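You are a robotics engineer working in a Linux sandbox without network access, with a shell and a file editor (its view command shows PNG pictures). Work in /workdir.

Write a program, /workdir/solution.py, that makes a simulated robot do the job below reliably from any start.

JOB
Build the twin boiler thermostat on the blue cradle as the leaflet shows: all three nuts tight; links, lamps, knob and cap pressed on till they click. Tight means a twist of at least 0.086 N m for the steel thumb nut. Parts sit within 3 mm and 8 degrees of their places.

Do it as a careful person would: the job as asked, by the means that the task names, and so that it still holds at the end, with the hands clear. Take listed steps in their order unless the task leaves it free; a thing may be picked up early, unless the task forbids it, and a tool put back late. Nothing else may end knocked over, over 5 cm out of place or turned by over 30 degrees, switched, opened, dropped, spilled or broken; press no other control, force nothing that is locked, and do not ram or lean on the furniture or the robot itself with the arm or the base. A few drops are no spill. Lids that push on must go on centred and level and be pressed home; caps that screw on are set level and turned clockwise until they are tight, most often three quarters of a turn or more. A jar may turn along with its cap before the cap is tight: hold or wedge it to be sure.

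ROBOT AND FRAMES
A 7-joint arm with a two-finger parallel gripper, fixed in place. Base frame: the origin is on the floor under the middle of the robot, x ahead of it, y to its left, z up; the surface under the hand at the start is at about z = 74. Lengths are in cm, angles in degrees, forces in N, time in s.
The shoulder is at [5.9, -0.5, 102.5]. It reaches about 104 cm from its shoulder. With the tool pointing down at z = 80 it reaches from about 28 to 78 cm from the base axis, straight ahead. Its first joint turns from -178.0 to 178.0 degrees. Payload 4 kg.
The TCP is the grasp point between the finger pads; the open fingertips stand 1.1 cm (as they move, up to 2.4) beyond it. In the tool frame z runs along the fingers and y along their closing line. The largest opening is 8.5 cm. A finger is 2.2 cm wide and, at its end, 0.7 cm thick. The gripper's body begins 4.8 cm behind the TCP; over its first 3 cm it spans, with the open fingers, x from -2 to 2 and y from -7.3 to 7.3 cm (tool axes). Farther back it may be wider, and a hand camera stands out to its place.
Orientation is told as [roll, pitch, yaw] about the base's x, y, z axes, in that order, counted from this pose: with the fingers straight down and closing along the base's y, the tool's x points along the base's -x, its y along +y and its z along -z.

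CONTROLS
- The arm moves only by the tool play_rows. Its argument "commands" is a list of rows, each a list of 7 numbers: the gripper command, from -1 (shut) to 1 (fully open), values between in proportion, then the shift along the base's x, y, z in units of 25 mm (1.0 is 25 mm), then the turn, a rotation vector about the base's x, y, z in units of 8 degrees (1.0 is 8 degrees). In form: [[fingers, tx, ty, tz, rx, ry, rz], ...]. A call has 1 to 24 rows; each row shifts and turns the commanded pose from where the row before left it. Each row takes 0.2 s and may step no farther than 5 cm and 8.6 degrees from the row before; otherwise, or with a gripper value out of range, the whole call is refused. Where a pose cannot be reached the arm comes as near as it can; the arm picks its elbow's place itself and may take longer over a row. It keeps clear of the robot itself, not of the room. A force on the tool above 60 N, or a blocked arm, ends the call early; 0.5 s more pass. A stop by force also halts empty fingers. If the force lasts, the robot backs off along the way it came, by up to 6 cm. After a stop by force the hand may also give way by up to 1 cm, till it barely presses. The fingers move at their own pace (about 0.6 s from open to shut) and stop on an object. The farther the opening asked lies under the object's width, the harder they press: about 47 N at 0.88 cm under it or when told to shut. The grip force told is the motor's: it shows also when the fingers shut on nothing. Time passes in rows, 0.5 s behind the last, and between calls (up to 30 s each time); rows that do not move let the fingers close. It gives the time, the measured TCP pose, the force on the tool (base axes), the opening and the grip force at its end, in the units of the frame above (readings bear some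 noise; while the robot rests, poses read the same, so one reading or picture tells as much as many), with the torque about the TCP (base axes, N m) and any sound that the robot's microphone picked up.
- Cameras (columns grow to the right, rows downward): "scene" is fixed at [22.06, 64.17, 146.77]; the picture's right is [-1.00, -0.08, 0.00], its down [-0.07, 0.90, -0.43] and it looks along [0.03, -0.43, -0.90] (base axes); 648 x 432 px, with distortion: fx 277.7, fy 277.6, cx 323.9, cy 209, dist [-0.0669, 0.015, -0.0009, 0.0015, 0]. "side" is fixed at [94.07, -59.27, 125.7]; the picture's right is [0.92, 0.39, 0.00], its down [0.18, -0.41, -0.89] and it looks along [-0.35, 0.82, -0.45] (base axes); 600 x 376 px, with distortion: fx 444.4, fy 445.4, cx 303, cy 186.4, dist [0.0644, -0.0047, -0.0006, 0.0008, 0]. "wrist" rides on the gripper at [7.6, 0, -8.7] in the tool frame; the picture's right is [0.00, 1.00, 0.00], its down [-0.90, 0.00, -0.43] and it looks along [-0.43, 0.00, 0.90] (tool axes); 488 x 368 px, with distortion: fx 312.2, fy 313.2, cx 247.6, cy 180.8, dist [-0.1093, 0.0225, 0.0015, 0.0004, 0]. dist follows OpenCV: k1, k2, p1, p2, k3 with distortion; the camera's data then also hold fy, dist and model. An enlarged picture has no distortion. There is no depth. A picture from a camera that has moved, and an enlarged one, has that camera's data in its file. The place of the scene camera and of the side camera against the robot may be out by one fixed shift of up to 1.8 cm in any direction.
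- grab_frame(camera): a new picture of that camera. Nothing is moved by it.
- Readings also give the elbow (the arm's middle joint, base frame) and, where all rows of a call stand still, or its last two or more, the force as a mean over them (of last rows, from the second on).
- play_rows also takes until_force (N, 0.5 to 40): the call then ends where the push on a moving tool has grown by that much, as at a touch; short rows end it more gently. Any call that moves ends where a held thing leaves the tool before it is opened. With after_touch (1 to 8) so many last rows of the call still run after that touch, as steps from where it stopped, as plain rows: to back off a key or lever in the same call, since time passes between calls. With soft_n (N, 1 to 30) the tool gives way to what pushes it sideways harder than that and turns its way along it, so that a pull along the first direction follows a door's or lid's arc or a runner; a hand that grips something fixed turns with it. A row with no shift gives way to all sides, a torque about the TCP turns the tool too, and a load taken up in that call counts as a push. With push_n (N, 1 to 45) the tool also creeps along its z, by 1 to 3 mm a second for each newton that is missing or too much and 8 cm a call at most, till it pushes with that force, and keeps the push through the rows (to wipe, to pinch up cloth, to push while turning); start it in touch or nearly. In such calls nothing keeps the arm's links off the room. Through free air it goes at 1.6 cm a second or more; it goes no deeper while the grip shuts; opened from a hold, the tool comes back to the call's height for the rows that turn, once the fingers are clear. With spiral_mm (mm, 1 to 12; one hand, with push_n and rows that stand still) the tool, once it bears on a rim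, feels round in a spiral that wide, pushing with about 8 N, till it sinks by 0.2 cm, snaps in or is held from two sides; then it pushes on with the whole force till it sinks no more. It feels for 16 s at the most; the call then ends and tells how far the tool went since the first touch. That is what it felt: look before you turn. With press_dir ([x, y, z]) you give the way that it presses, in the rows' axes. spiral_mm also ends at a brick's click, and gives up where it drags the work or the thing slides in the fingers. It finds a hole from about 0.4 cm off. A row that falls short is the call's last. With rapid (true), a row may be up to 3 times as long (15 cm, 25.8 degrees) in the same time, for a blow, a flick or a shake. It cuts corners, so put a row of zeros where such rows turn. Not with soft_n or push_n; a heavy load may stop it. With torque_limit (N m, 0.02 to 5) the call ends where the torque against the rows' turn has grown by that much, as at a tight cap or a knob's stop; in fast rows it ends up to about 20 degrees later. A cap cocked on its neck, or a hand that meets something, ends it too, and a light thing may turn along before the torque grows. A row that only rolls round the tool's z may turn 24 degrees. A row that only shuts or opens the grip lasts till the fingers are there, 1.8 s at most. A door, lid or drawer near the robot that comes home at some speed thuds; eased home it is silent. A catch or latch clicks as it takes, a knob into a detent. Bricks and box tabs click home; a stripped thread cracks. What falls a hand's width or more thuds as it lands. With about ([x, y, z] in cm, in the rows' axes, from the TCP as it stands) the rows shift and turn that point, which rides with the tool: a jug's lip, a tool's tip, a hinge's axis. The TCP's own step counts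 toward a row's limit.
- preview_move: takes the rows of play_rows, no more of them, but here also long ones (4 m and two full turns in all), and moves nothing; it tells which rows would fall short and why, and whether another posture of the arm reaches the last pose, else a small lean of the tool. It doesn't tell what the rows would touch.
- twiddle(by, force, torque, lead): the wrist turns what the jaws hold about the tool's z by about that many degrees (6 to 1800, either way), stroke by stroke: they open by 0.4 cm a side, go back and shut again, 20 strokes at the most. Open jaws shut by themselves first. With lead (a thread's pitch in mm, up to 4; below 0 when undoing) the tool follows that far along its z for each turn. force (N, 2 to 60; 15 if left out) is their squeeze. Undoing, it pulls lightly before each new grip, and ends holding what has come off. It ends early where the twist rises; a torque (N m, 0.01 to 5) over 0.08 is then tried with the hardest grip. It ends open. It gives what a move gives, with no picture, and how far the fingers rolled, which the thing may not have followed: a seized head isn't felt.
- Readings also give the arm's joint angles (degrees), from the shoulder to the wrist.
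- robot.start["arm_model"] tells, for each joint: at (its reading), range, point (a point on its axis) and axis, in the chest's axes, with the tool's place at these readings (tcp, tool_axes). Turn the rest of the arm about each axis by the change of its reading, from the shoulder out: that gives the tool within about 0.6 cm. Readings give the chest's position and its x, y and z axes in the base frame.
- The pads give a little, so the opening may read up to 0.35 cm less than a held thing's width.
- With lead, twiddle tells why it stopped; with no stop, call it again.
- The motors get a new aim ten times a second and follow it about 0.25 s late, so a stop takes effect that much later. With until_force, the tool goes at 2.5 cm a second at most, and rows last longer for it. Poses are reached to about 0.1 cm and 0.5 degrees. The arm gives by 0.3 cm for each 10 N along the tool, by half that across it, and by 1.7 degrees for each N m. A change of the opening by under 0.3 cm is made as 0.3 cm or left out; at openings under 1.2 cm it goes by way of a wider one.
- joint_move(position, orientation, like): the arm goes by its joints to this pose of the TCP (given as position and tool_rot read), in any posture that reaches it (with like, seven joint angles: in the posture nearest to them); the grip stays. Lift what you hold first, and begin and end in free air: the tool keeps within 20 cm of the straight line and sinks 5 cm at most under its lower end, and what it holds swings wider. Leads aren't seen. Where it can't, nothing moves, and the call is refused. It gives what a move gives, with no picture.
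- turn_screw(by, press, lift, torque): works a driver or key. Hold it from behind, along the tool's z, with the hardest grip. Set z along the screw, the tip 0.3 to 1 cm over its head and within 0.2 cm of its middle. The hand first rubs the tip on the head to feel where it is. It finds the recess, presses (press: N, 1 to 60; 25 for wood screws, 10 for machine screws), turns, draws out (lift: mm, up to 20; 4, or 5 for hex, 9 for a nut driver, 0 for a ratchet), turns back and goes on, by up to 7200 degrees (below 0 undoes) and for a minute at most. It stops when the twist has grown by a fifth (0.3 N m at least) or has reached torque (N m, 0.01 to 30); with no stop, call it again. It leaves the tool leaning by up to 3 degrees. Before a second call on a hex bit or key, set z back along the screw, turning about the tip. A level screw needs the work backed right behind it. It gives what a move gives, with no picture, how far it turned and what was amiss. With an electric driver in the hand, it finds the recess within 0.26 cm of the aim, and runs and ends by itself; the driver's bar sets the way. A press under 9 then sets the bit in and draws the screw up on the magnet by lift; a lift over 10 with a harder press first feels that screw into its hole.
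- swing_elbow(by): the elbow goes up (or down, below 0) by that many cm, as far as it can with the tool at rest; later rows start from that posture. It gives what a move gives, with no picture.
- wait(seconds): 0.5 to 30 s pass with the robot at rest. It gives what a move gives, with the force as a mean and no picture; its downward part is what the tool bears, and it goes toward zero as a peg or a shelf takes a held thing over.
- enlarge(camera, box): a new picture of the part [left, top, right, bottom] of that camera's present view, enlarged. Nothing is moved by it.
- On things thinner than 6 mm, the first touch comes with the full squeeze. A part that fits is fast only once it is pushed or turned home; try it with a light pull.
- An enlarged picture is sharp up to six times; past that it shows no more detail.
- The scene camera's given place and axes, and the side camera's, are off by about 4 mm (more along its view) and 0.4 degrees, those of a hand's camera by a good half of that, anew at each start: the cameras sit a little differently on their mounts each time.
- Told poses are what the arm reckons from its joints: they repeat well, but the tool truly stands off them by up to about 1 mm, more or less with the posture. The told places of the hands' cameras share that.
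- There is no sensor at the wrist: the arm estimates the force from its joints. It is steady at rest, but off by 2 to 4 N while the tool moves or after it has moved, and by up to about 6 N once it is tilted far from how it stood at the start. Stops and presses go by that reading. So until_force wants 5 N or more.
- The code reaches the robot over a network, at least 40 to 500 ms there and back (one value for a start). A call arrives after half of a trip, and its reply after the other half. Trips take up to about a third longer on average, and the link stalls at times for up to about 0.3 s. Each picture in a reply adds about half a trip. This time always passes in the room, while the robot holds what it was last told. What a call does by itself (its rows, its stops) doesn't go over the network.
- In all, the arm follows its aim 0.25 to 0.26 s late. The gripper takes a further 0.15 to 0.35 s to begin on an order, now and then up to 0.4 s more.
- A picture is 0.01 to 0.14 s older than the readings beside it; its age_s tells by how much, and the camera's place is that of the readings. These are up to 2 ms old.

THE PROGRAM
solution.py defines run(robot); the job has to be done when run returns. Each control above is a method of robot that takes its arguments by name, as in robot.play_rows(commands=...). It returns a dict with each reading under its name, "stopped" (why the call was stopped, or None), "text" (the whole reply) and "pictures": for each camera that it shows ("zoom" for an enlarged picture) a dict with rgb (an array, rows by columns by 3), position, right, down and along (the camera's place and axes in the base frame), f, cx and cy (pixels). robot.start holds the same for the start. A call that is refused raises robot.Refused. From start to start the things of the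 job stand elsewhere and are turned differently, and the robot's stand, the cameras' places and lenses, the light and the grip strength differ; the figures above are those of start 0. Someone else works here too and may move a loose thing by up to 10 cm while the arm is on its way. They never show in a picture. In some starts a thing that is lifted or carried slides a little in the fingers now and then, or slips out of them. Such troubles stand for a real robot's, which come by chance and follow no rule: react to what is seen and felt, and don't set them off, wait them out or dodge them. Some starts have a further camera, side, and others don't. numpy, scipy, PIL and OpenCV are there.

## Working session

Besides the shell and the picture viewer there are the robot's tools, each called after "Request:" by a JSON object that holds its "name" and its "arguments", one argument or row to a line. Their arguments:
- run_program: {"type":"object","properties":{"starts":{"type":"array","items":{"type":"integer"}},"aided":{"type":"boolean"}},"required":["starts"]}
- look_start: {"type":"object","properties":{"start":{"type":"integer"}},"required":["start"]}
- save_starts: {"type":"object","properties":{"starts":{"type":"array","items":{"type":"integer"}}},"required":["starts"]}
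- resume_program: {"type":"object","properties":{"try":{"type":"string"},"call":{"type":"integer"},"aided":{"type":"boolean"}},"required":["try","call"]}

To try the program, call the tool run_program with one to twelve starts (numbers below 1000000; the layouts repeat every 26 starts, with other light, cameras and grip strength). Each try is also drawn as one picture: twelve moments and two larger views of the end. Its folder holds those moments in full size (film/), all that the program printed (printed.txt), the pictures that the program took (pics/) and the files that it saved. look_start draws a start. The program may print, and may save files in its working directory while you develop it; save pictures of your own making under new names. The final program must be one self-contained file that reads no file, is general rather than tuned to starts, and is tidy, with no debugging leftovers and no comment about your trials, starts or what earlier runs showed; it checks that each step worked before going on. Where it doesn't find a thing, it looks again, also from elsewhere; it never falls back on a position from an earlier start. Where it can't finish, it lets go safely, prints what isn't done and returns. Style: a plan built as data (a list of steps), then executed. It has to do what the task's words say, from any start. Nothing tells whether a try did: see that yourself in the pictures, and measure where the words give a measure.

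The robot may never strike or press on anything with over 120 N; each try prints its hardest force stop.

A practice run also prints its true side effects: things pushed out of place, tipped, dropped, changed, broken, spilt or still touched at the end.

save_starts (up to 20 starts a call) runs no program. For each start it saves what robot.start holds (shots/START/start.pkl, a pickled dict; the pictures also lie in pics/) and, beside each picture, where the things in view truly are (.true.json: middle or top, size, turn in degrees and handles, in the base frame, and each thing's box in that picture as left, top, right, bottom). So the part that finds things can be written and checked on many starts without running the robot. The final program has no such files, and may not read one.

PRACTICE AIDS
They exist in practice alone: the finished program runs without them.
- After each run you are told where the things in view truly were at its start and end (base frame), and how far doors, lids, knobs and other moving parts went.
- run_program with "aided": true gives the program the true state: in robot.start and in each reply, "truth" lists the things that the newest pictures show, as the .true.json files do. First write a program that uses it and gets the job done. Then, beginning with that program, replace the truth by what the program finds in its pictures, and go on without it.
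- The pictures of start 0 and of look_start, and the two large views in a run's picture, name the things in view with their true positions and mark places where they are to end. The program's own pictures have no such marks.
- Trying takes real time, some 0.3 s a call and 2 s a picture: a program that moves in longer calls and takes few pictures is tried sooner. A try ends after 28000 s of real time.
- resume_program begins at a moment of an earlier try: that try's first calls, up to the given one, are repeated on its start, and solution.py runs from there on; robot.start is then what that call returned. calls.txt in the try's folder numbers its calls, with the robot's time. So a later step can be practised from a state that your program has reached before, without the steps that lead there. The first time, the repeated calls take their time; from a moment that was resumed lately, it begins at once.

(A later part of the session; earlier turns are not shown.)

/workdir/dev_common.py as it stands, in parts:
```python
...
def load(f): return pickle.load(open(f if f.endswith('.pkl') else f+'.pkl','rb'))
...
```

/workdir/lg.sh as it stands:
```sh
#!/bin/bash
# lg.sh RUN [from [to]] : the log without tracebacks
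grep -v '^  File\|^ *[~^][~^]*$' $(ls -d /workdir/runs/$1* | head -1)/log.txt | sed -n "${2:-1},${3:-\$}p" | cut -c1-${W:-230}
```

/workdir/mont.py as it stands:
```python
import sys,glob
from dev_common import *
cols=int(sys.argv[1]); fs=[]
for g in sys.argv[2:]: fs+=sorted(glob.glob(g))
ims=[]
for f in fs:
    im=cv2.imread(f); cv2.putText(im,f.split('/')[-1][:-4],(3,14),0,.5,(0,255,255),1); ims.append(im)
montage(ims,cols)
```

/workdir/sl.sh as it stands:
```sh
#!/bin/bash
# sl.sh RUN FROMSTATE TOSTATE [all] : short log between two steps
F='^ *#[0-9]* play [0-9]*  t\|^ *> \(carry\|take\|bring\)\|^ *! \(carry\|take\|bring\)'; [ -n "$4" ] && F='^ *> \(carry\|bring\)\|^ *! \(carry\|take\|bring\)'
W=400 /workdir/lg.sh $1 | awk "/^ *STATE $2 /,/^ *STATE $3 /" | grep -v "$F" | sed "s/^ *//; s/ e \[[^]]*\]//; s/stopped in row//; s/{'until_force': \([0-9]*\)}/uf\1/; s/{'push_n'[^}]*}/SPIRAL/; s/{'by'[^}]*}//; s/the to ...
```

View /workdir/v.png

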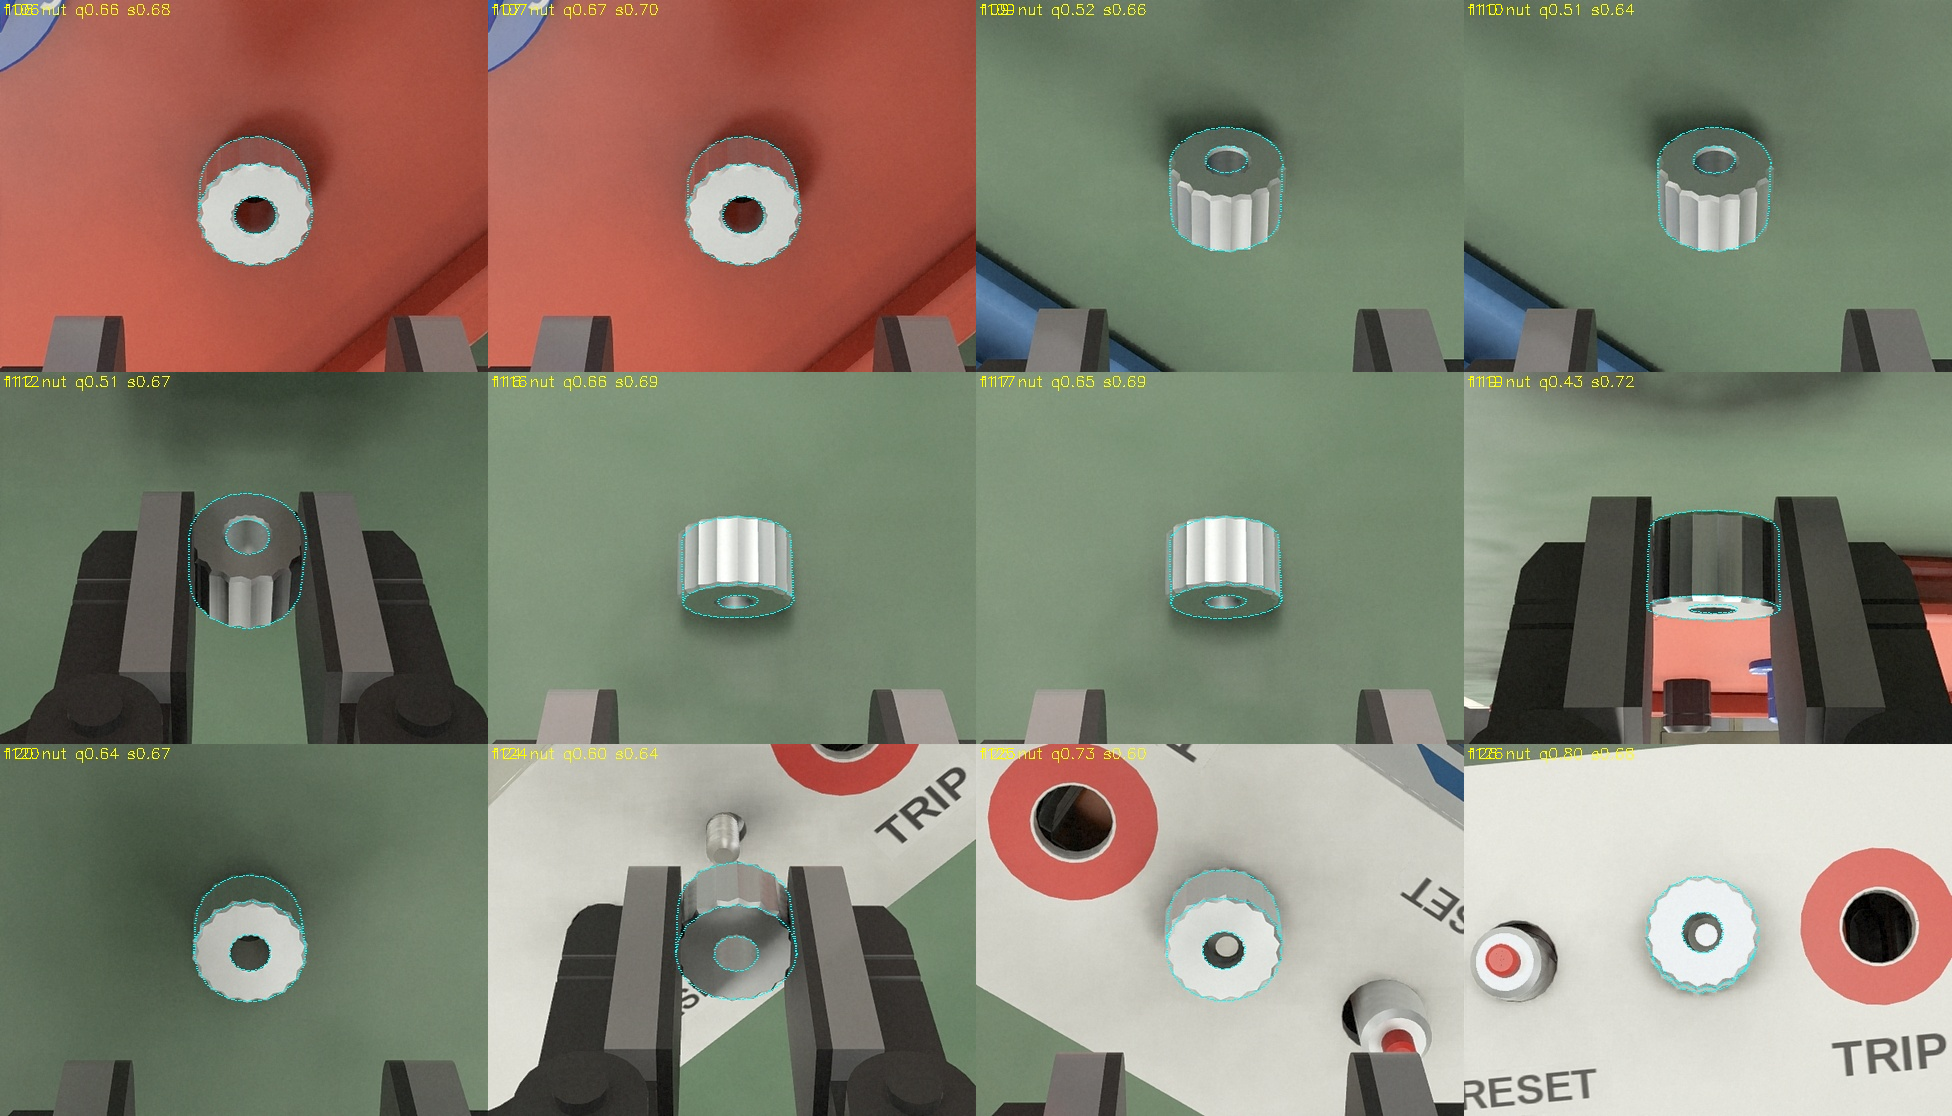

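```bash
cd /workdir && W=400 ./lg.sh 027_start14 | awk '/STATE 19 /,0' | grep -v '^ *#[0-9]* play [0-9]*  t\|^ *> \(carry\|take\|bring\)\|^ *! \(carry\|take\|bring\)' | sed "s/^ *//; s/ e \[[^]]*\]//; s/stopped in row//; s/{'until_force': \([0-9]*\)}/uf\1/; s/{'push_n'[^}]*}/SPIRAL/; s/the tool went since the first touch//; s/  */ /g" | cut -c1-200 | head -110; grep -h -A1 '^ *= lower' runs/02[5-7]_start*/log.txt >/dev/null; for r in runs/02[5-7]_start*; do awk '/> put .* nut/{f=1} f&&/= lower/{printf "%s ", $3; f=0}' $r/log.txt; done
```

```text
STATE 19 call 583
> do reset cap (1969s)
f142 cap q0.81 s0.77 v0.96 [ 0.15 0.14 0.17 -0.58 -0.02 -1.82]
f143 cap q0.77 s0.68 v0.93 [-0.01 0.09 0. -0. -0. 0.48]
#589 play 6 uf9 t1462 [70.5, 1.68, 77.08] F [0.7, 0.1, 2.0] w 2.8 0.1 j3 28 
f144 hood q0.88 s0.89 v0.52 [0.07 0.14 0.01 0. 0. 0.19]
f145 cap q0.75 s0.60 v1.00 [-0.03 -0.04 -0.06 -0.27 -0.37 0.01]
f146 cap q0.74 s0.59 v1.00 [ 0. -0.04 -0.1 -0.51 -0.59 0.25]
> put reset cap (1992s)
#597 play 14 uf7 t1477 [57.82, 32.69, 90.34] F [0.6, -1.5, 1.5] w 1.72 30.5 j3 28 13: TOUCH
= lower 0.24
#598 play 4 uf10 t1479 [57.86, 32.71, 90.34] F [0.7, -0.6, -0.3] w 1.72 30.6 j3 28 4: TOUCH
= put -0.82
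> press cap (2049s)
f147 cap q0.51 s0.28 v0.84 [-0.03 -0.19 -0.6 0.23 -0.29 0.06]
f148 cap q0.45 s0.22 v0.97 [-0.02 -0.18 -0.4 0.37 -0.21 0.16]
f149 cap q0.45 s0.22 v0.97 [-0.02 -0.18 -0.4 0.37 -0.21 0.16]
f150 cap q0.55 s0.31 v1.00 [ 0.01 -0.96 -0.03 0.16 -0.5 -0.54]
! inspect the cap does not sit in its place
! press the cap does not sit in its place
! do the cap does not sit in its place
> do reset cap (2054s)
> look_round (2054s)
find cap (True,) [0.62, 0.58, 0.53] [57.85 31.81 87.74] [-0.01 0.01 -1. ]
stock: dropped [] missing []
> examine cap (2058s)
find cap (True,) [0.64, 0.51, 0.46] [57.83 31.78 87.84] [-0.04 0.01 -1. ]
f151 cap q0.66 s0.46 v0.89 [ 0.06 0.01 0.01 -0.12 0.04 0.14]
f152 cap q0.65 s0.45 v0.89 [ 0. -0.01 0. -0. 0. -0.23]
#628 play 5 uf9 t1522 [57.78, 32.9, 89.92] F [0.7, -0.3, -2.0] w 2.76 0.1 j3 2 
f153 cap q0.55 s0.37 v1.00 [-0. -0.02 0.01 0.12 0.08 -0.28]
f154 cap q0.66 s0.49 v1.00 [-0.17 -0. -0.05 -0.35 1.39 0.49]
f155 cap q0.65 s0.42 v1.00 [ 0.65 -0. -0.33 0.11 0.09 0.31]
f156 cap q0.65 s0.42 v1.00 [ 0.54 -0. -0.45 0.14 -19.87 0.32]
f157 cap q0.53 s0.31 v1.00 [ 0.04 -0.05 -0.11 -0.44 -26.76 -0.43]
f158 cap q0.66 s0.49 v1.00 [-0.17 -0. -0.05 -0.35 1.39 0.49]
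f159 cap q0.66 s0.50 v1.00 [-0.15 -0.04 -0.49 -0.14 -3.44 0.39]
f160 cap q0.77 s0.71 v1.00 [-0.29 -0.01 -0.21 -0.47 -5.8 1.16]
f161 cap q0.54 s0.37 v1.00 [-0.46 0. -0.27 -0. 3.41 1.88]
#636 play 6 uf7 t1541 [33.22, 48.57, 76.66] F [-1.4, -2.1, 1.3] w 1.8 28.2 j3 24 6: TOUCH
= lower -0.0
f162 cap q0.66 s0.63 v1.00 [-0.16 -0.31 0.09 0.45 0.42 0.93]
f163 cap q0.68 s0.60 v1.00 [-0.02 0.01 0. 0. 0. 0.05]
f164 cap q0.72 s0.71 v1.00 [ 0.07 -0.21 0.1 1.29 1.65 0.17]
f165 cap q0.68 s0.61 v1.00 [ 0.01 -0.01 0. 0. -0. -0.02]
#645 play 6 uf9 t1560 [33.8, 47.58, 76.61] F [-1.1, -2.8, 0.6] w 2.8 0.0 j3 -33 
f166 cap q0.70 s0.62 v0.96 [-0.04 -0.11 -0.05 0.06 0.59 -0.54]
f167 cap q0.71 s0.65 v0.95 [-0. -0.11 -0.1 0.26 1.56 -0.16]
#652 play 6 uf7 t1572 [33.81, 48.18, 76.63] F [-2.3, -2.2, 0.4] w 1.72 31.0 j3 -39 6: TOUCH
= lower 0.07
f168 cap q0.75 s0.75 v1.00 [-0.05 0.04 0.07 0.45 2.3 -0.73]
f169 cap q0.68 s0.61 v1.00 [ 0. -0. 0. 0. -0. -0.04]
#657 play 5 uf9 t1580 [33.86, 47.98, 76.63] F [-1.4, -2.2, 1.1] w 2.72 0.1 j3 -39 
f170 cap q0.80 s0.71 v0.96 [-0.03 -0.08 -0.04 0.08 1.17 0.3 ]
f171 cap q0.80 s0.72 v0.96 [-0. -0.08 -0.08 0.3 1.5 0.26]
#665 play 7 uf7 t1599 [33.95, 47.91, 76.66] F [-1.1, -2.5, 0.8] w 1.72 28.7 j3 20 6: TOUCH
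= lower 0.07
f172 cap q0.53 s0.52 v1.00 [-0.14 -0.09 0.08 -0.25 -0.06 0.16]
f173 cap q0.54 s0.53 v1.00 [ 0.04 -0.09 0. -0. -0. 0.16]
#672 play 6 uf9 t1614 [33.57, 48.58, 76.65] F [-2.6, -0.2, 1.8] w 2.72 0.1 j3 -10 
f174 cap q0.58 s0.49 v1.00 [ 0.05 0.03 0.08 -0.06 -1.52 -0.07]
f175 cap q0.61 s0.53 v1.00 [-0.06 0.03 0.26 -0.15 -4.31 -0.45]
f176 cap q0.59 s0.50 v0.99 [ -0.08 0.04 0.53 -0.57 -29.5 1.44]
f177 cap q0.57 s0.50 v1.00 [-0.15 0.05 0.56 0.07 6.67 0.98]
f178 cap q0.60 s0.55 v1.00 [-0.12 0.04 0.44 0.12 7.55 1.34]
f179 cap q0.61 s0.53 v1.00 [-0.06 0.03 0.26 -0.15 -4.31 -0.45]
f180 cap q0.56 s0.37 v1.00 [-0.01 -0.01 0.62 0.47 13.74 0.38]
f181 cap q0.47 s0.34 v1.00 [ 0.3 0.01 0.78 -0.04 11.7 -0.07]
f182 cap q0.59 s0.46 v1.00 [ 0.1 0.02 0.09 -0.56 -9.59 -0.56]
#680 play 7 uf7 t1632 [26.31, 52.97, 76.12] F [-2.8, -2.0, -0.4] w 1.72 29.8 j3 32 4: TOUCH
= lower 0.36
! do the cap could not be turned the right way
> do reset cap (2177s)
f183 cap q0.58 s0.48 v1.00 [-0.22 0.19 0.11 0.28 0.09 -2.49]
f184 cap q0.57 s0.46 v1.00 [-0.04 0.03 0. 0. -0. -1.53]
#686 play 6 uf9 t1643 [27.73, 52.2, 76.73] F [0.4, 0.3, 0.3] w 2.76 0.0 j3 12 
f185 hood q0.90 s0.88 v0.39 [-0.1 -0.1 0.02 -0.01 0. -0.05]
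f186 cap q0.71 s0.60 v1.00 [-0.05 -0.05 -0.06 0.25 1.13 0.04]
f187 cap q0.72 s0.62 v1.00 [-0. -0.05 -0.11 0.5 1.63 0.01]
> put reset cap (2201s)
#695 play 14 uf7 t1662 [57.81, 32.78, 90.76] F [-0.6, -2.4, 0.7] w 1.8 28.8 j3 -22 8: TOUCH
= lower 1.02
#696 play 3 SPIRAL t1680 [57.78, 32.94, 90.75] F [-3.0, -4.5, 7.3] w 1.8 28.9 j3 -21 : [-0.06, 0.15, -0.01]
#699 play 11 uf7 t1684 [57.77, 33.07, 90.75] F [-1.1, -1.6, -0.2] w 1.8 29.3 j3 -22 5: TOUCH
= lower 1.02
! put the cap stops 1.0 cm above its place
! do the cap stops 1.0 cm above its place
> do reset cap (2267s)
f188 hood q0.87 s0.80 v0.42 [ 0.01 -0.05 0. -0. 0. 0.03]
f189 cap q0.70 s0.59 v1.00 [-0.02 -0.01 -0.02 0.05 0.37 0.06]
f190 cap q0.70 s0.59 v1.00 [-0. -0.01 -0.03 0.15 0.55 0.17]
> put reset cap (2274s)
#706 play 14 uf7 t1693 [57.79, 32.71, 90.75] F [0.4, -0.6, 1.7] w 1.8 28.9 j3 -18 8: TOUCH
= lower 1.03
#707 play 3 SPIRAL t1710 [57.85, 33.0, 90.74] F [-1.7, -4.1, 7.5] w 1.8 29.0 j3 -18 : [0.04, 0.27, -0.01]
#710 play 12 uf7 t1714 [57.77, 33.06, 90.78] F [-0.5, -1.9, 0.0] w 1.8 29.4 j3 -18 5: TOUCH
= lower 1.06
! put the cap stops 1.1 cm above its place
! do the cap stops 1.1 cm above its place
> do reset cap (2336s)
f191 hood q0.89 s0.85 v0.41 [-0.01 0.03 0. -0.01 -0. 0.01]
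f192 cap q0.71 s0.59 v1.00 [ 0.02 0.01 0.03 0.02 -0.06 0.1 ]
f193 cap q0.72 s0.61 v1.00 [-0. 0.01 0.06 0.02 -0.01 0.39]
> put reset cap (2342s)
#717 play 14 uf7 t1723 [57.78, 32.76, 90.77] F [-3.1, -1.7, 1.4] w 1.8 28.9 j3 -18 8: TOUCH
= lower 1.02
#718 play 3 SPIRAL t1741 [57.81, 33.0, 90.75] F [-3.8, -3.3, 9.8] w 1.8 29.3 j3 -18 : [0.03, 0.23, -0.01]
#720 play 11 uf7 t1744 [57.77, 33.06, 90.77] F [-2.5, -0.1, -0.2] w 1.8 29.5 j3 -18 5: TOUCH
= lower 1.02
! put the cap stops 1.0 cm above its place
0.73 0.68 0.64 0.5 0.39 0.68 0.55 0.54 0.95 0.49 0.69 0.69 0.74 0.72 0.6 0.57 0.55 0.86 0.39 0.4 0.4 0.49 0.78 0.75 0.5 0.38 0.69 0.52 0.5 0.46 0.44 0.44 0.73 0.77 0.69 0.7 0.48 0.77 0.67 0.5 0.74 0.47 0.5 0.53 0.5 0.44 0.45 0.71 0.49 0.71 0.78 0.48 0.44 -0.01 
```

```bash
cd /workdir && grep -A12 '> put reset cap' runs/027_start14/log.txt | head -30 | cut -c1-260; grep -A22 '> put reset cap' runs/027_start14/log.txt | sed -n 5,24p | cut -c1-200 | tail -12;  python3 mont.py 4 runs/027_start14/f14[2678].jpg runs/027_start14/f15[01].jpg runs/027_start14/f16[028].jpg  runs/027_start14/f17[2].jpg runs/027_start14/f18[37].jpg
```

```text
> put reset cap (1992s)
#597 play 14 {'until_force': 7} t1477 [57.82, 32.69, 90.34] e [ 0.02  0.03 -0.79] F [0.6, -1.5, 1.5] w 1.72 30.5 j3 28 stopped in row 13: TOUCH
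= lower 0.24
#598 play 4 {'until_force': 10} t1479 [57.86, 32.71, 90.34] e [-0.04 -0.02 -0.74] F [0.7, -0.6, -0.3] w 1.72 30.6 j3 28 stopped in row 4: TOUCH
#599 play 1  t1480 [57.87, 32.72, 90.34] e [-0.01 -0.01  0.  ] F [-0.7, -1.5, 6.2] w 1.72 30.7 j3 28 
#600 play 1  t1481 [57.91, 32.74, 90.34] e [-0.05 -0.03  0.  ] F [-2.1, -2.2, 11.7] w 1.72 30.8 j3 28 
#601 play 1  t1482 [57.97, 32.76, 90.32] e [-0.11 -0.05  0.02] F [-2.2, -2.4, 16.8] w 1.72 30.9 j3 28 
#602 play 1  t1483 [58.02, 32.78, 90.24] e [-0.16 -0.07  0.1 ] F [-3.2, -1.8, 23.1] w 1.76 31.5 j3 28 
#603 play 1  t1484 [58.05, 32.88, 90.23] e [-0.19 -0.17  0.11] F [-4.7, -2.2, 28.6] w 1.76 30.6 j3 28 
#604 play 1  t1485 [58.06, 32.9, 89.78] e [-0.2  -0.19  0.56] F [-5.0, -3.6, 29.3] w 1.72 31.1 j3 28 
#605 play 1  t1486 [58.07, 32.9, 89.77] e [-0.21 -0.19  0.57] F [-6.5, -4.9, 35.5] w 1.72 30.2 j3 28 
#606 play 1  t1487 [58.02, 32.89, 89.26] e [-0.16 -0.18  1.08] F [-3.8, -1.5, 34.4] w 1.72 29.9 j3 27 
#607 play 1  t1488 [58.02, 32.89, 89.26] e [-0.16 -0.18  1.08] F [0.7, 1.0, 20.2] w 1.72 29.8 j3 27 
--
> put reset cap (2201s)
#695 play 14 {'until_force': 7} t1662 [57.81, 32.78, 90.76] e [-0.04 -0.06 -1.61] F [-0.6, -2.4, 0.7] w 1.8 28.8 j3 -22 stopped in row 8: TOUCH
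= lower 1.02
#696 play 3 {'push_n': 12, 'spiral_mm': 2.0, 'press_dir': [0, 0, -1]} t1680 [57.78, 32.94, 90.75] e [ 0.03 -0.16  0.01] F [-3.0, -4.5, 7.3] w 1.8 28.9 j3 -21 the tool went since the first touch: [-0.06, 0.15, -0.01]
#697 play 1  t1681 [57.8, 33.0, 90.75] e [ 0.01 -0.22  0.01] F [-1.3, -3.3, 5.8] w 1.8 28.9 j3 -22 
#698 play 1  t1682 [57.8, 33.04, 90.75] e [ 0.01 -0.26  0.01] F [-1.0, -3.2, 4.3] w 1.8 28.6 j3 -22 
#699 play 11 {'until_force': 7} t1684 [57.77, 33.07, 90.75] e [ 0.03 -0.03 -1.62] F [-1.1, -1.6, -0.2] w 1.8 29.3 j3 -22 stopped in row 5: TOUCH
= lower 1.02
#700 play 2  t1685 [57.61, 33.08, 92.39] e [ 0.16 -0.01 -0.01] F [-0.6, 0.1, 1.5] w 1.8 29.0 j3 -22 
! put the cap stops 1.0 cm above its place
! do the cap stops 1.0 cm above its place
> do reset cap (2267s)
> carry cap (2267s)
--
> put reset cap (2274s)
#706 play 14 {'until_force': 7} t1693 [57.79, 32.71, 90.75] e [ 0.02  0.   -1.57] F [0.4, -0.6, 1.7] w 1.8 28.9 j3 -18 stopped in row 8: TOUCH
#607 play 1  t1488 [58.02, 32.89, 89.26] e [-0.16 -0.18  1.08] F [0.7, 1.0, 20.2] w 1.72 29.8 j3 27 
#608 play 1  t1489 [58.02, 32.89, 89.27] e [-0.16 -0.18  1.07] F [2.8, 2.1, 12.9] w 1.72 29.7 j3 27 
#609 play 1  t1490 [57.92, 32.77, 89.27] e [-0.06 -0.06  1.07] F [1.2, 2.2, 9.2] w 1.72 29.2 j3 27 
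#610 play 1  t1492 [57.87, 32.75, 89.27] e [-0.01 -0.04  1.07] F [0.4, 0.6, 7.2] w 1.72 29.0 j3 27 
#611 play 1  t1492 [57.77, 32.66, 89.28] e [0.09 0.05 1.06] F [0.2, 0.6, 3.3] w 1.72 29.2 j3 27 
#612 play 2  t1494 [57.79, 32.64, 89.24] e [-0.02  0.02  0.04] F [1.4, 0.0, 3.4] w 2.48 0.1 j3 27 
#613 play 4  t1496 [57.74, 32.59, 94.21] e [0.01 0.06 0.03] F [0.8, -0.4, 1.1] w 2.48 0.0 j3 28 
= put -0.82
> press cap (2049s)
f147 cap q0.51 s0.28 v0.84 [-0.03 -0.19 -0.6   0.23 -0.29  0.06]
#615 play 16  t1500 [52.94, 29.74, 95.76] e [ 0.03 -0.08  0.08] F [-0.3, -3.1, -0.5] w 2.48 0.0 j3 3 
--
```

View /workdir/v.png

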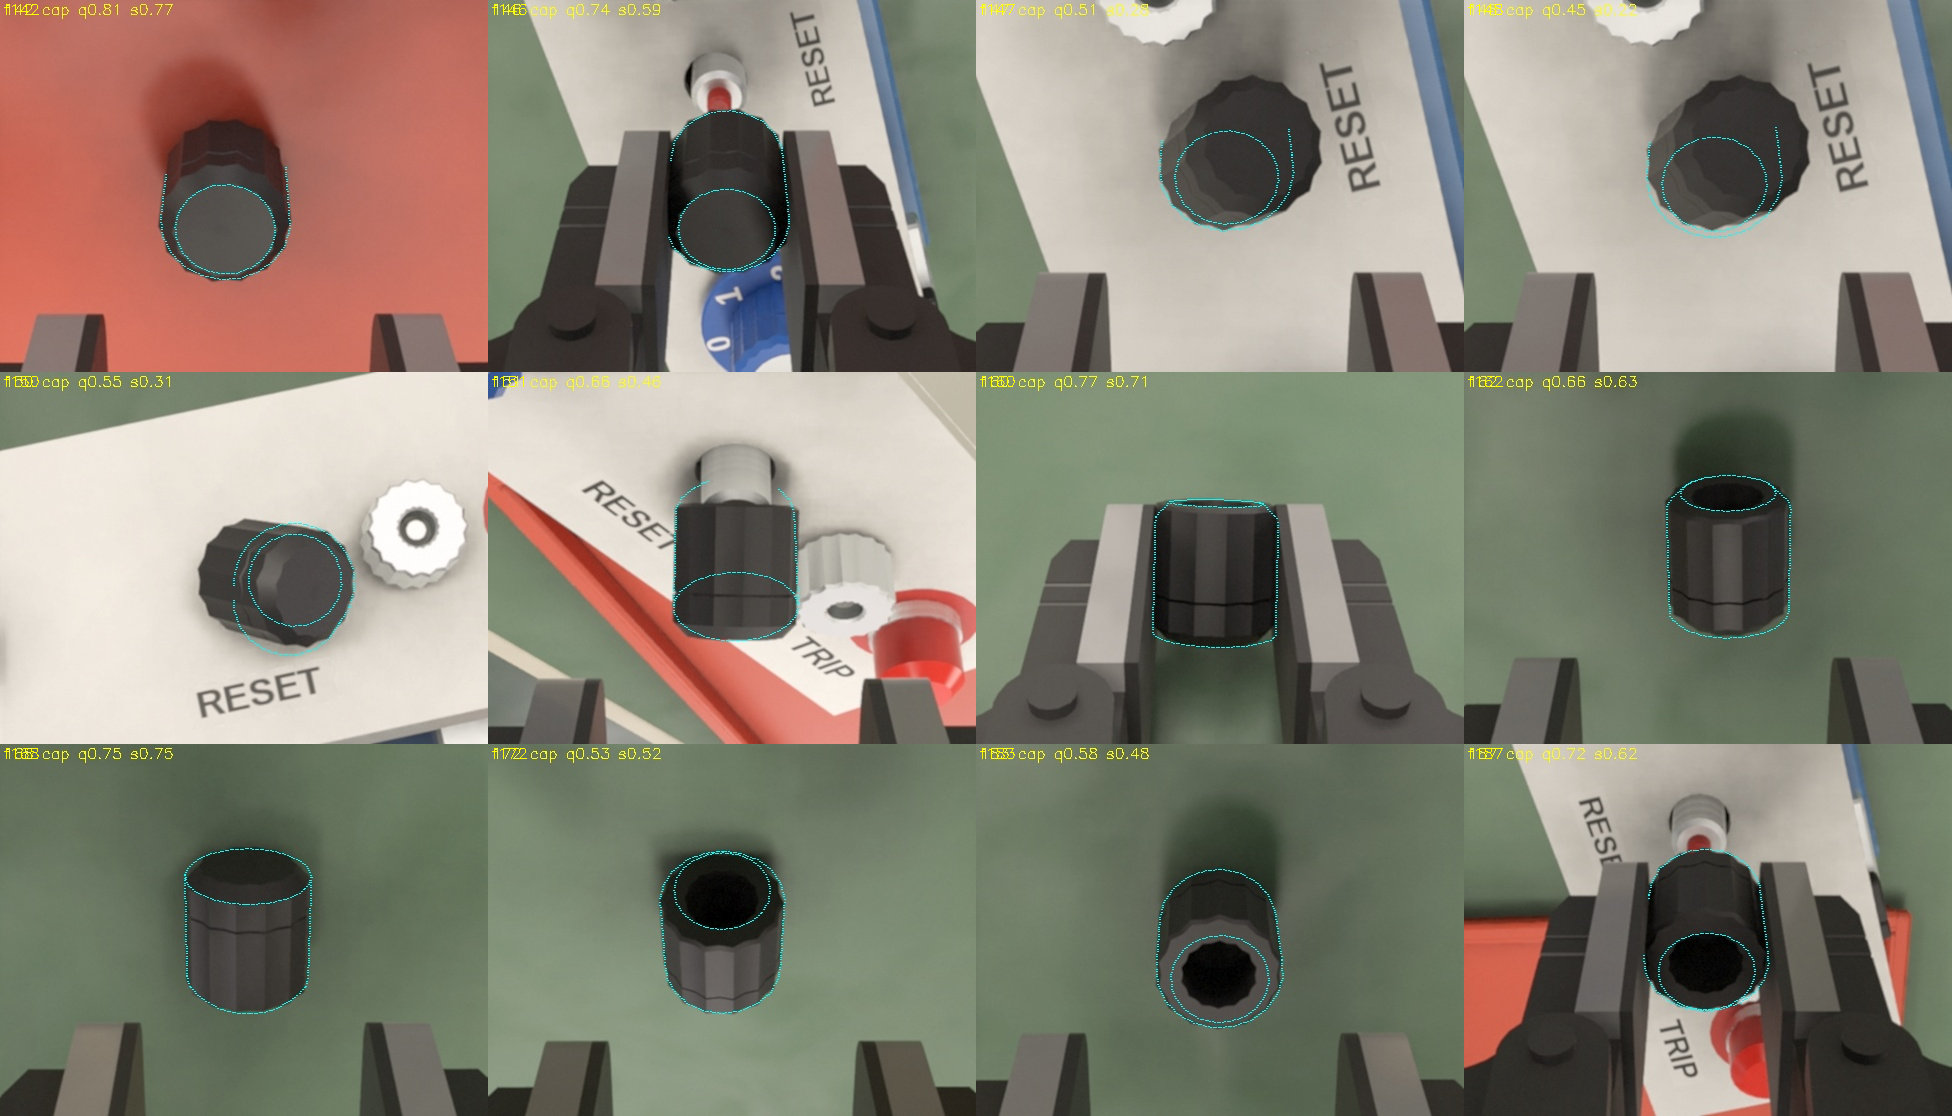

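```bash
cd /workdir && for r in 026_start11 026_start15 027_start25 027_start0; do echo == $r; ./sl.sh $r 3 5 | grep -v '^#' | awk '/slipped|does not sit/{f=1} f' | head -24 | cut -c1-110; done
```

```text
== 026_start11
! do the gland slipped out of the fingers
> do left gland (294s)
> look_round (294s)
find gland (True,) [0.66, 0.65, 0.46] [69.79 17.34 75.04] [ 0.01 -0. 1. ]
stock: dropped [] missing []
> examine gland (302s)
find gland (True,) [0.76, 0.76, 0.48] [69.77 17.33 74.99] [ 0. -0. 1.]
f027 gland q0.84 s0.75 v0.99 [ 0.03 -0.03 -0.01 -0.14 -0.22 0.23]
f028 gland q0.84 s0.75 v0.99 [-0. 0. -0. -0. -0. -0.02]
f029 gland q0.67 s0.59 v1.00 [ 0.01 -0.02 0.09 -0.06 -0.34 -0.1 ]
f030 gland q0.71 s0.67 v1.00 [-0.12 -0.02 0.27 -0.24 -0.64 -0.14]
= lower 0.23
f031 gland q0.77 s0.85 v0.91 [-0.03 0.04 0.02 -0.35 0.43 -0.02]
f032 gland q0.77 s0.83 v0.91 [-0. -0. 0. -0. 0. -0.]
f033 plate q0.75 s0.75 v0.43 [-0.01 -0.01 0.02 0.01 0.02 0.05]
f034 gland q0.69 s0.70 v0.90 [-0.01 0.01 -0.01 -0.16 -0.13 -0.14]
f035 gland q0.70 s0.71 v0.91 [-0. 0.02 -0.03 -0.42 -0.24 -0.33]
> put left gland (358s)
= lower 1.41
= lower 0.02
= put 0.02
f036 gland q0.85 s0.81 v0.86 [ 0.06 -0.19 0.02 -0.3 -0.26 -0.07]
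STATE 4 call 149
> do right gland (378s)
== 026_start15
! do the gland slipped out of the fingers
> do left gland (415s)
> look_round (415s)
find gland (True,) [0.22, 0.2] [55.72 38.44 75.58] [-0.96 0.19 -0.19]
stock: dropped [] missing ['gland']
> survey (421s)
find gland (True,) [0.57, 0.5, 0.49] [ 2.26 56.32 74.87] [-0. 0. 1.]
stock: dropped [] missing []
> examine gland (458s)
find gland (True,) [0.71, 0.46, 0.44] [ 2.28 56.36 74.89] [-0.01 -0.01 1. ]
f037 gland q0.79 s0.80 v0.91 [-0.02 -0.09 -0.01 -0.46 0.11 0.02]
f038 gland q0.78 s0.79 v0.91 [ 0. 0.01 -0. -0. 0. -0.02]
f039 plate q0.72 s0.69 v0.45 [ 0.01 0.1 0. 0.01 -0. -0.02]
f040 gland q0.69 s0.69 v0.91 [-0.02 0.05 -0.01 -0.06 -0.13 -0.42]
f041 gland q0.70 s0.70 v0.91 [-0.01 0.06 -0.04 -0.42 -0.13 -0.74]
> put left gland (487s)
= lower 0.05
= put 0.05
f042 gland q0.80 s0.73 v0.86 [-0. 0. -0. -0.04 -0.23 -0.05]
STATE 4 call 219
> do right gland (496s)
f043 gland q0.84 s0.80 v0.91 [-0.14 0.08 0.19 0.42 0.47 0.07]
f044 gland q0.84 s0.77 v0.89 [-0.05 0.05 0.01 0. 0. -0.06]
f045 plate q0.72 s0.63 v0.45 [-0.27 -0.03 0. -0.01 0. 0.06]
== 027_start25
! do the gland slipped out of the fingers
> do right gland (363s)
> look_round (363s)
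find gland (True,) [0.61, 0.43, 0.42] [83.67 14.94 75.33] [-0. -0. 1.]
stock: dropped [] missing []
> examine gland (371s)
find gland (True,) [0.72, 0.43, 0.42] [83.6 14.92 75.37] [-0. -0. 1.]
f034 gland q0.85 s0.83 v0.96 [-0.01 0.02 0.01 0.01 -0.16 -0.04]
f035 gland q0.86 s0.83 v0.96 [-0. 0. 0. 0. -0. -0.02]
f036 plate q0.82 s0.82 v0.32 [-0.07 0.13 0.02 -0.03 -0.02 -0.02]
f037 gland q0.81 s0.78 v0.93 [ 0. -0.02 -0. -0.01 -0.21 -0.21]
f038 gland q0.81 s0.78 v0.93 [ 0.01 -0.02 -0.02 -0.03 -0.24 -0.23]
> put right gland (394s)
= lower 1.32
= lower 0.11
= put 0.11
f039 gland q0.85 s0.75 v0.96 [-0.12 -0.07 -0. 1.76 1.97 0.66]
STATE 5 call 164
== 027_start0
! inspect the gland does not sit in its place
! do the gland does not sit in its place
> do right gland (465s)
> look_round (465s)
find gland (True,) [0.55, 0.53, 0.53] [76.1 16.96 76.03] [ 0.98 -0.04 0.2 ]
stock: dropped [] missing []
> examine gland (471s)
find gland (True,) [0.74, 0.73, 0.61] [76.37 16.88 75.27] [ 1. 0.01 -0.01]
f044 gland q0.76 s0.67 v0.90 [ 0.02 0.02 -0.04 -1.02 0.31 -0.02]
f045 gland q0.77 s0.70 v0.90 [ 0. 0.02 0.01 -0. 0. 0.19]
f046 gland q0.78 s0.69 v0.88 [0.04 0.04 0.04 0.12 0.22 0.2 ]
f047 gland q0.78 s0.69 v0.88 [ 0.07 0.04 -0. 0.4 0.2 0.43]
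= lower -0.12
f048 gland q0.71 s0.59 v0.93 [ 0.13 0.08 0.25 -0.66 -0.51 0.35]
f049 gland q0.53 s0.35 v0.92 [-0.07 0.13 0.02 0. -0. 0.31]
! do the fingers did not close on the gland as they should
> do right gland (506s)
> examine gland (507s)
find gland (True,) [0.71, 0.69, 0.69] [54.06 11.9 75.48] [ 1. -0.02 -0. ]
f050 gland q0.74 s0.74 v0.91 [-0.02 -0.16 0.1 0.27 0.14 0.22]
f051 gland q0.74 s0.72 v0.91 [ 0.07 -0.13 0.01 0. 0. -0.05]
f052 gland q0.73 s0.65 v0.90 [ 0.04 0.01 0.04 -0.1 -0.65 -0.73]
f053 gland q0.72 s0.67 v0.90 [ 0.22 0.01 -0.16 0.45 0.76 -0.41]
= lower 0.36
```

```bash
cd /workdir && cat > dev/raw.py <<'E'
"""raw.py COLS pkls.. : the kept pictures without overlays, brightened -> v.png"""
import sys,pickle,cv2,numpy as np
c=int(sys.argv[1]); ims=[]
for f in sys.argv[2:]:
    d=pickle.load(open(f,'rb')); im=(255*(d['rgb'][...,::-1]/255.)**(1/1.9)).astype(np.uint8).copy()
    cv2.putText(im,f.split('runs/')[-1][:-4],(3,14),0,.5,(0,255,255)); ims.append(cv2.resize(im,(488,368)))
ims+=[0*ims[0]]*(-len(ims)%c)
cv2.imwrite('v.png',np.vstack([np.hstack(ims[i:i+c]) for i in range(0,len(ims),c)]))
E
./sl.sh 027_start0 4 5 all | head -32 | cut -c1-150;  python3 dev/raw.py 4 runs/026_start11/f0{22,27,30,36}.pkl runs/026_start15/f0{37,41,43}.pkl runs/027_start0/f0{40,44,47,48,53}.pkl
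```

```text
STATE 4 call 120
> do right gland (384s)
> take gland (385s)
#121 play 24 t244 [65.04, 20.93, 94.5] F [-3.8, 1.7, -1.6] w 3.68 0.0 j3 -31 
#122 play 24 t249 [76.19, 5.52, 94.56] F [-2.0, -0.3, -1.5] w 3.68 0.1 j3 -10 
#123 play 13 t252 [80.62, -5.59, 81.78] F [-1.5, 1.3, -2.2] w 3.68 0.0 j3 -2 
f031 gland q0.77 s0.73 v1.00 [ 0.24 -0.17 0.25 -0.18 -0.4 -1.12]
f032 gland q0.77 s0.70 v1.00 [ 0.22 0.22 0.03 -0. -0. 0.19]
#125 play 1 t254 [81.85, -4.64, 79.51] F [-1.5, -0.7, -2.4] w 3.68 0.0 j3 -1 
#126 play 5 uf9 t255 [82.75, -3.73, 77.32] F [-2.6, -0.7, -1.3] w 3.68 0.1 j3 -1 
#127 play 2 t257 [82.76, -3.74, 77.41] F [-2.3, -0.8, -0.3] w 2.69 41.5 j3 -1 
#128 play 4 t258 [82.78, -3.75, 78.91] F [-2.1, -0.3, -2.9] w 2.69 41.3 j3 -1 
#129 play 17 t263 [53.88, 10.91, 78.4] F [-1.0, -0.2, -2.6] w 2.69 41.1 j3 -19 
f033 gland q0.79 s0.69 v1.00 [-0.08 -0.04 -0.19 -0.03 -0.63 0.21]
f034 gland q0.80 s0.71 v1.00 [ 0.06 -0.03 -0.39 -0.19 -0.82 0.09]
#131 play 1 t264 [53.99, 10.93, 77.99] F [-0.5, -0.5, -2.9] w 2.69 41.5 j3 -18 
#132 play 2 t265 [53.98, 10.95, 77.16] F [-3.1, -2.1, -2.3] w 2.69 41.4 j3 -19 
#133 play 7 uf7 t267 [53.99, 10.93, 76.89] F [-3.5, -0.8, -1.5] w 2.69 41.5 j3 -19 6: TOUCH
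= lower 0.1
#134 play 2 t268 [53.99, 10.94, 76.89] F [-3.5, -0.7, -1.9] w 3.36 0.2 j3 -19 
#135 play 4 t270 [53.96, 8.47, 81.24] F [-1.1, 0.0, -3.3] w 3.36 0.0 j3 -18 
> take gland (414s)
#136 play 14 t273 [53.35, 12.04, 82.92] F [-4.7, -1.7, 0.0] w 3.97 0.0 j3 -20 
f035 gland q0.77 s0.78 v0.91 [-0.22 -0.32 0.11 0.37 0.43 0.34]
f036 gland q0.76 s0.76 v0.91 [-0.04 -0. 0. 0. 0. 0.08]
#138 play 1 t274 [52.98, 11.65, 80.41] F [-1.0, 0.8, -1.8] w 3.97 0.0 j3 -19 
#139 play 5 uf9 t276 [53.04, 11.69, 77.84] F [-1.7, 0.4, 0.6] w 3.97 0.1 j3 -18 
#140 play 2 t278 [53.05, 11.68, 77.88] F [-2.0, 0.3, 0.6] w 3.01 37.9 j3 -18 
#141 play 4 t279 [53.0, 11.6, 79.39] F [-2.5, 0.5, -2.9] w 3.01 37.9 j3 -18 
#142 play 14 t282 [66.07, 17.37, 87.95] F [0.0, 0.3, 0.0] w 3.01 37.7 j3 -9 
f037 plate q0.62 s0.47 v0.47 [ 0.04 0.09 0. 0. -0.01 -0.17]
f038 gland q0.77 s0.66 v0.91 [-0.01 0.04 -0.05 0.09 -0.78 -0.04]
```

View /workdir/v.png

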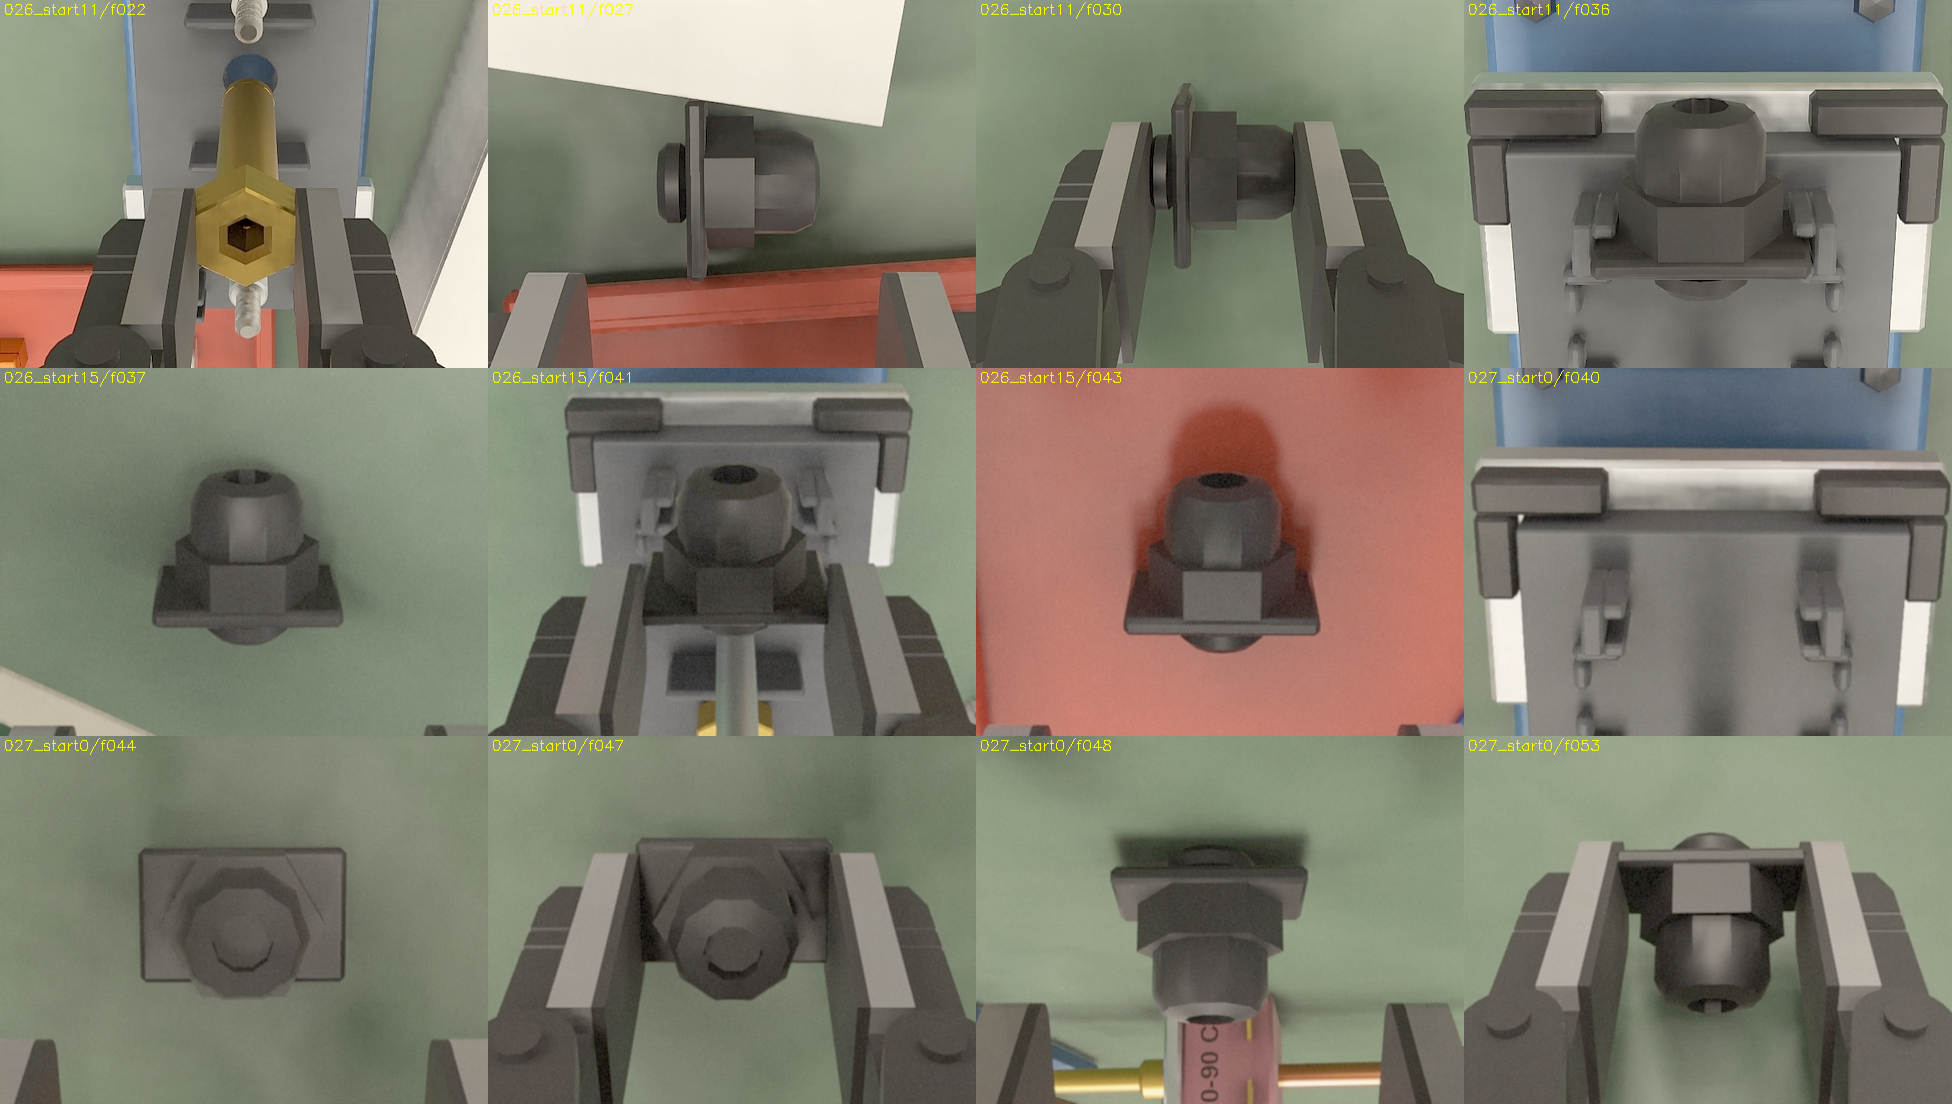

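```bash
cd /workdir && ./sl.sh 027_start0 4 5 all | sed -n 33,50p | cut -c1-190; ./sl.sh 027_start0 4 5 all | awk '/did not close/{f=1} f' | tail -42 | grep -v '^#[0-9]* play [0-9]* t' | cut -c1-190; python3 mont.py 4 runs/027_start0/f03[789].jpg runs/027_start0/f04[019].jpg runs/027_start0/f05[05].jpg; for r in runs/02[5-7]_start*; do awk '/> put .* gland/{f=1} f&&/= lower/{printf "%s ", $3; f=0}' $r/log.txt; done
```

```text
f039 gland q0.77 s0.66 v0.91 [ 0.01 0.04 -0.08 0.28 -0.87 0.07]
#145 play 1 t284 [66.16, 17.5, 87.7] F [0.1, 1.1, 0.5] w 3.01 37.7 j3 -8 
#146 play 2 t285 [66.13, 17.52, 86.76] F [-0.6, 0.2, -0.8] w 3.01 37.3 j3 -8 
> put right gland (429s)
#147 play 16 uf7 t287 [66.16, 17.51, 86.51] F [-0.1, 1.3, 0.0] w 3.01 37.3 j3 -8 7: TOUCH
= lower 1.5
#148 play 3 SPIRAL t301 [66.27, 17.29, 85.19] F [-0.7, 0.3, -0.3] w 3.01 37.6 j3 -7 : [0.1, -0.22, -1.32] 3: it sank and bears again, or is held from two sides
#149 play 6 uf7 t302 [66.28, 17.29, 85.19] F [-0.9, 0.6, -0.8] w 3.01 37.5 j3 -7 5: TOUCH
= lower 0.18
#150 play 2 t304 [66.29, 17.29, 85.19] F [-0.7, 0.6, -1.0] w 3.68 0.0 j3 -7 
#151 play 4 t305 [66.26, 17.36, 90.18] F [-1.4, -0.8, -1.8] w 3.68 0.1 j3 -7 
= put 0.18
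f040 gland q0.40 s0.18 v0.85 [-0.17 0.11 0.02 -0.01 -0.05 0.16]
#153 play 13 t309 [61.74, 15.62, 90.94] F [-2.3, -1.5, -1.2] w 3.68 0.0 j3 -18 
#154 play 2 t310 [61.79, 15.6, 90.92] F [-2.0, -1.3, -2.5] w 8.48 0.1 j3 -18 
f041 gland q0.41 s0.24 v1.00 [-0.2 0.16 0. -0.65 -0.77 0.27]
f042 gland q0.41 s0.24 v1.00 [-0.2 0.16 0. -0.65 -0.77 0.27]
f043 gland q0.39 s0.28 v1.00 [ 0.78 1.19 0.19 -0.01 -0.11 2.25]
f050 gland q0.74 s0.74 v0.91 [-0.02 -0.16 0.1 0.27 0.14 0.22]
f051 gland q0.74 s0.72 v0.91 [ 0.07 -0.13 0.01 0. 0. -0.05]
#187 play 5 uf9 t369 [53.58, 12.55, 76.6] F [-2.7, 1.7, 0.2] w 4.03 0.1 j3 -21 
f052 gland q0.73 s0.65 v0.90 [ 0.04 0.01 0.04 -0.1 -0.65 -0.73]
f053 gland q0.72 s0.67 v0.90 [ 0.22 0.01 -0.16 0.45 0.76 -0.41]
#195 play 7 uf7 t384 [54.71, 10.76, 76.42] F [-2.9, -1.3, 0.0] w 3.01 46.7 j3 -54 5: TOUCH
= lower 0.36
> take gland (539s)
f054 gland q0.78 s0.73 v0.91 [-0.27 0.1 0.12 0.8 0.05 2.46]
f055 gland q0.77 s0.71 v0.91 [-0.02 0.04 0.01 0. -0. 0.08]
#202 play 5 uf9 t398 [53.36, 12.66, 77.9] F [-1.4, 0.0, 0.2] w 3.97 0.0 j3 9 
f056 plate q0.61 s0.47 v0.45 [-0.2 0.19 0. 0.01 -0.01 -0.18]
f057 gland q0.79 s0.68 v0.91 [ 0.03 0.02 -0.01 0.19 -0.98 0.2 ]
f058 gland q0.78 s0.67 v0.91 [ 0.02 0.02 0.01 0.29 -1.19 0.26]
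> put right gland (556s)
#210 play 16 uf7 t408 [65.86, 17.71, 86.54] F [-2.3, -0.3, -0.6] w 3.01 37.7 j3 8 7: TOUCH
= lower 1.44
#211 play 3 SPIRAL t411 [65.8, 17.65, 85.19] F [-1.0, 0.2, -1.4] w 3.01 37.4 j3 8 : [-0.06, -0.09, -1.35] 3: it sank and bears again, or is held from two sides
#212 play 5 uf7 t413 [65.81, 17.65, 85.19] F [-0.6, 0.3, -0.5] w 3.01 37.6 j3 8 5: TOUCH
= lower 0.09
= put 0.09
f059 gland q0.84 s0.73 v0.87 [ 0. 0.01 0.01 0.74 0.21 -0.1 ]
STATE 5 call 215
0.15 1.33 0.02 -0.0 -0.05 0.01 0.02 0.08 0.04 0.08 1.41 1.25 0.05 1.11 -0.01 -0.01 0.02 1.29 0.03 1.27 1.38 0.0 1.39 -0.01 1.45 1.5 1.44 -0.01 -0.01 0.03 0.19 1.3 1.33 1.48 1.37 0.09 1.32 0.05 1.39 -0.08 -0.02 
```

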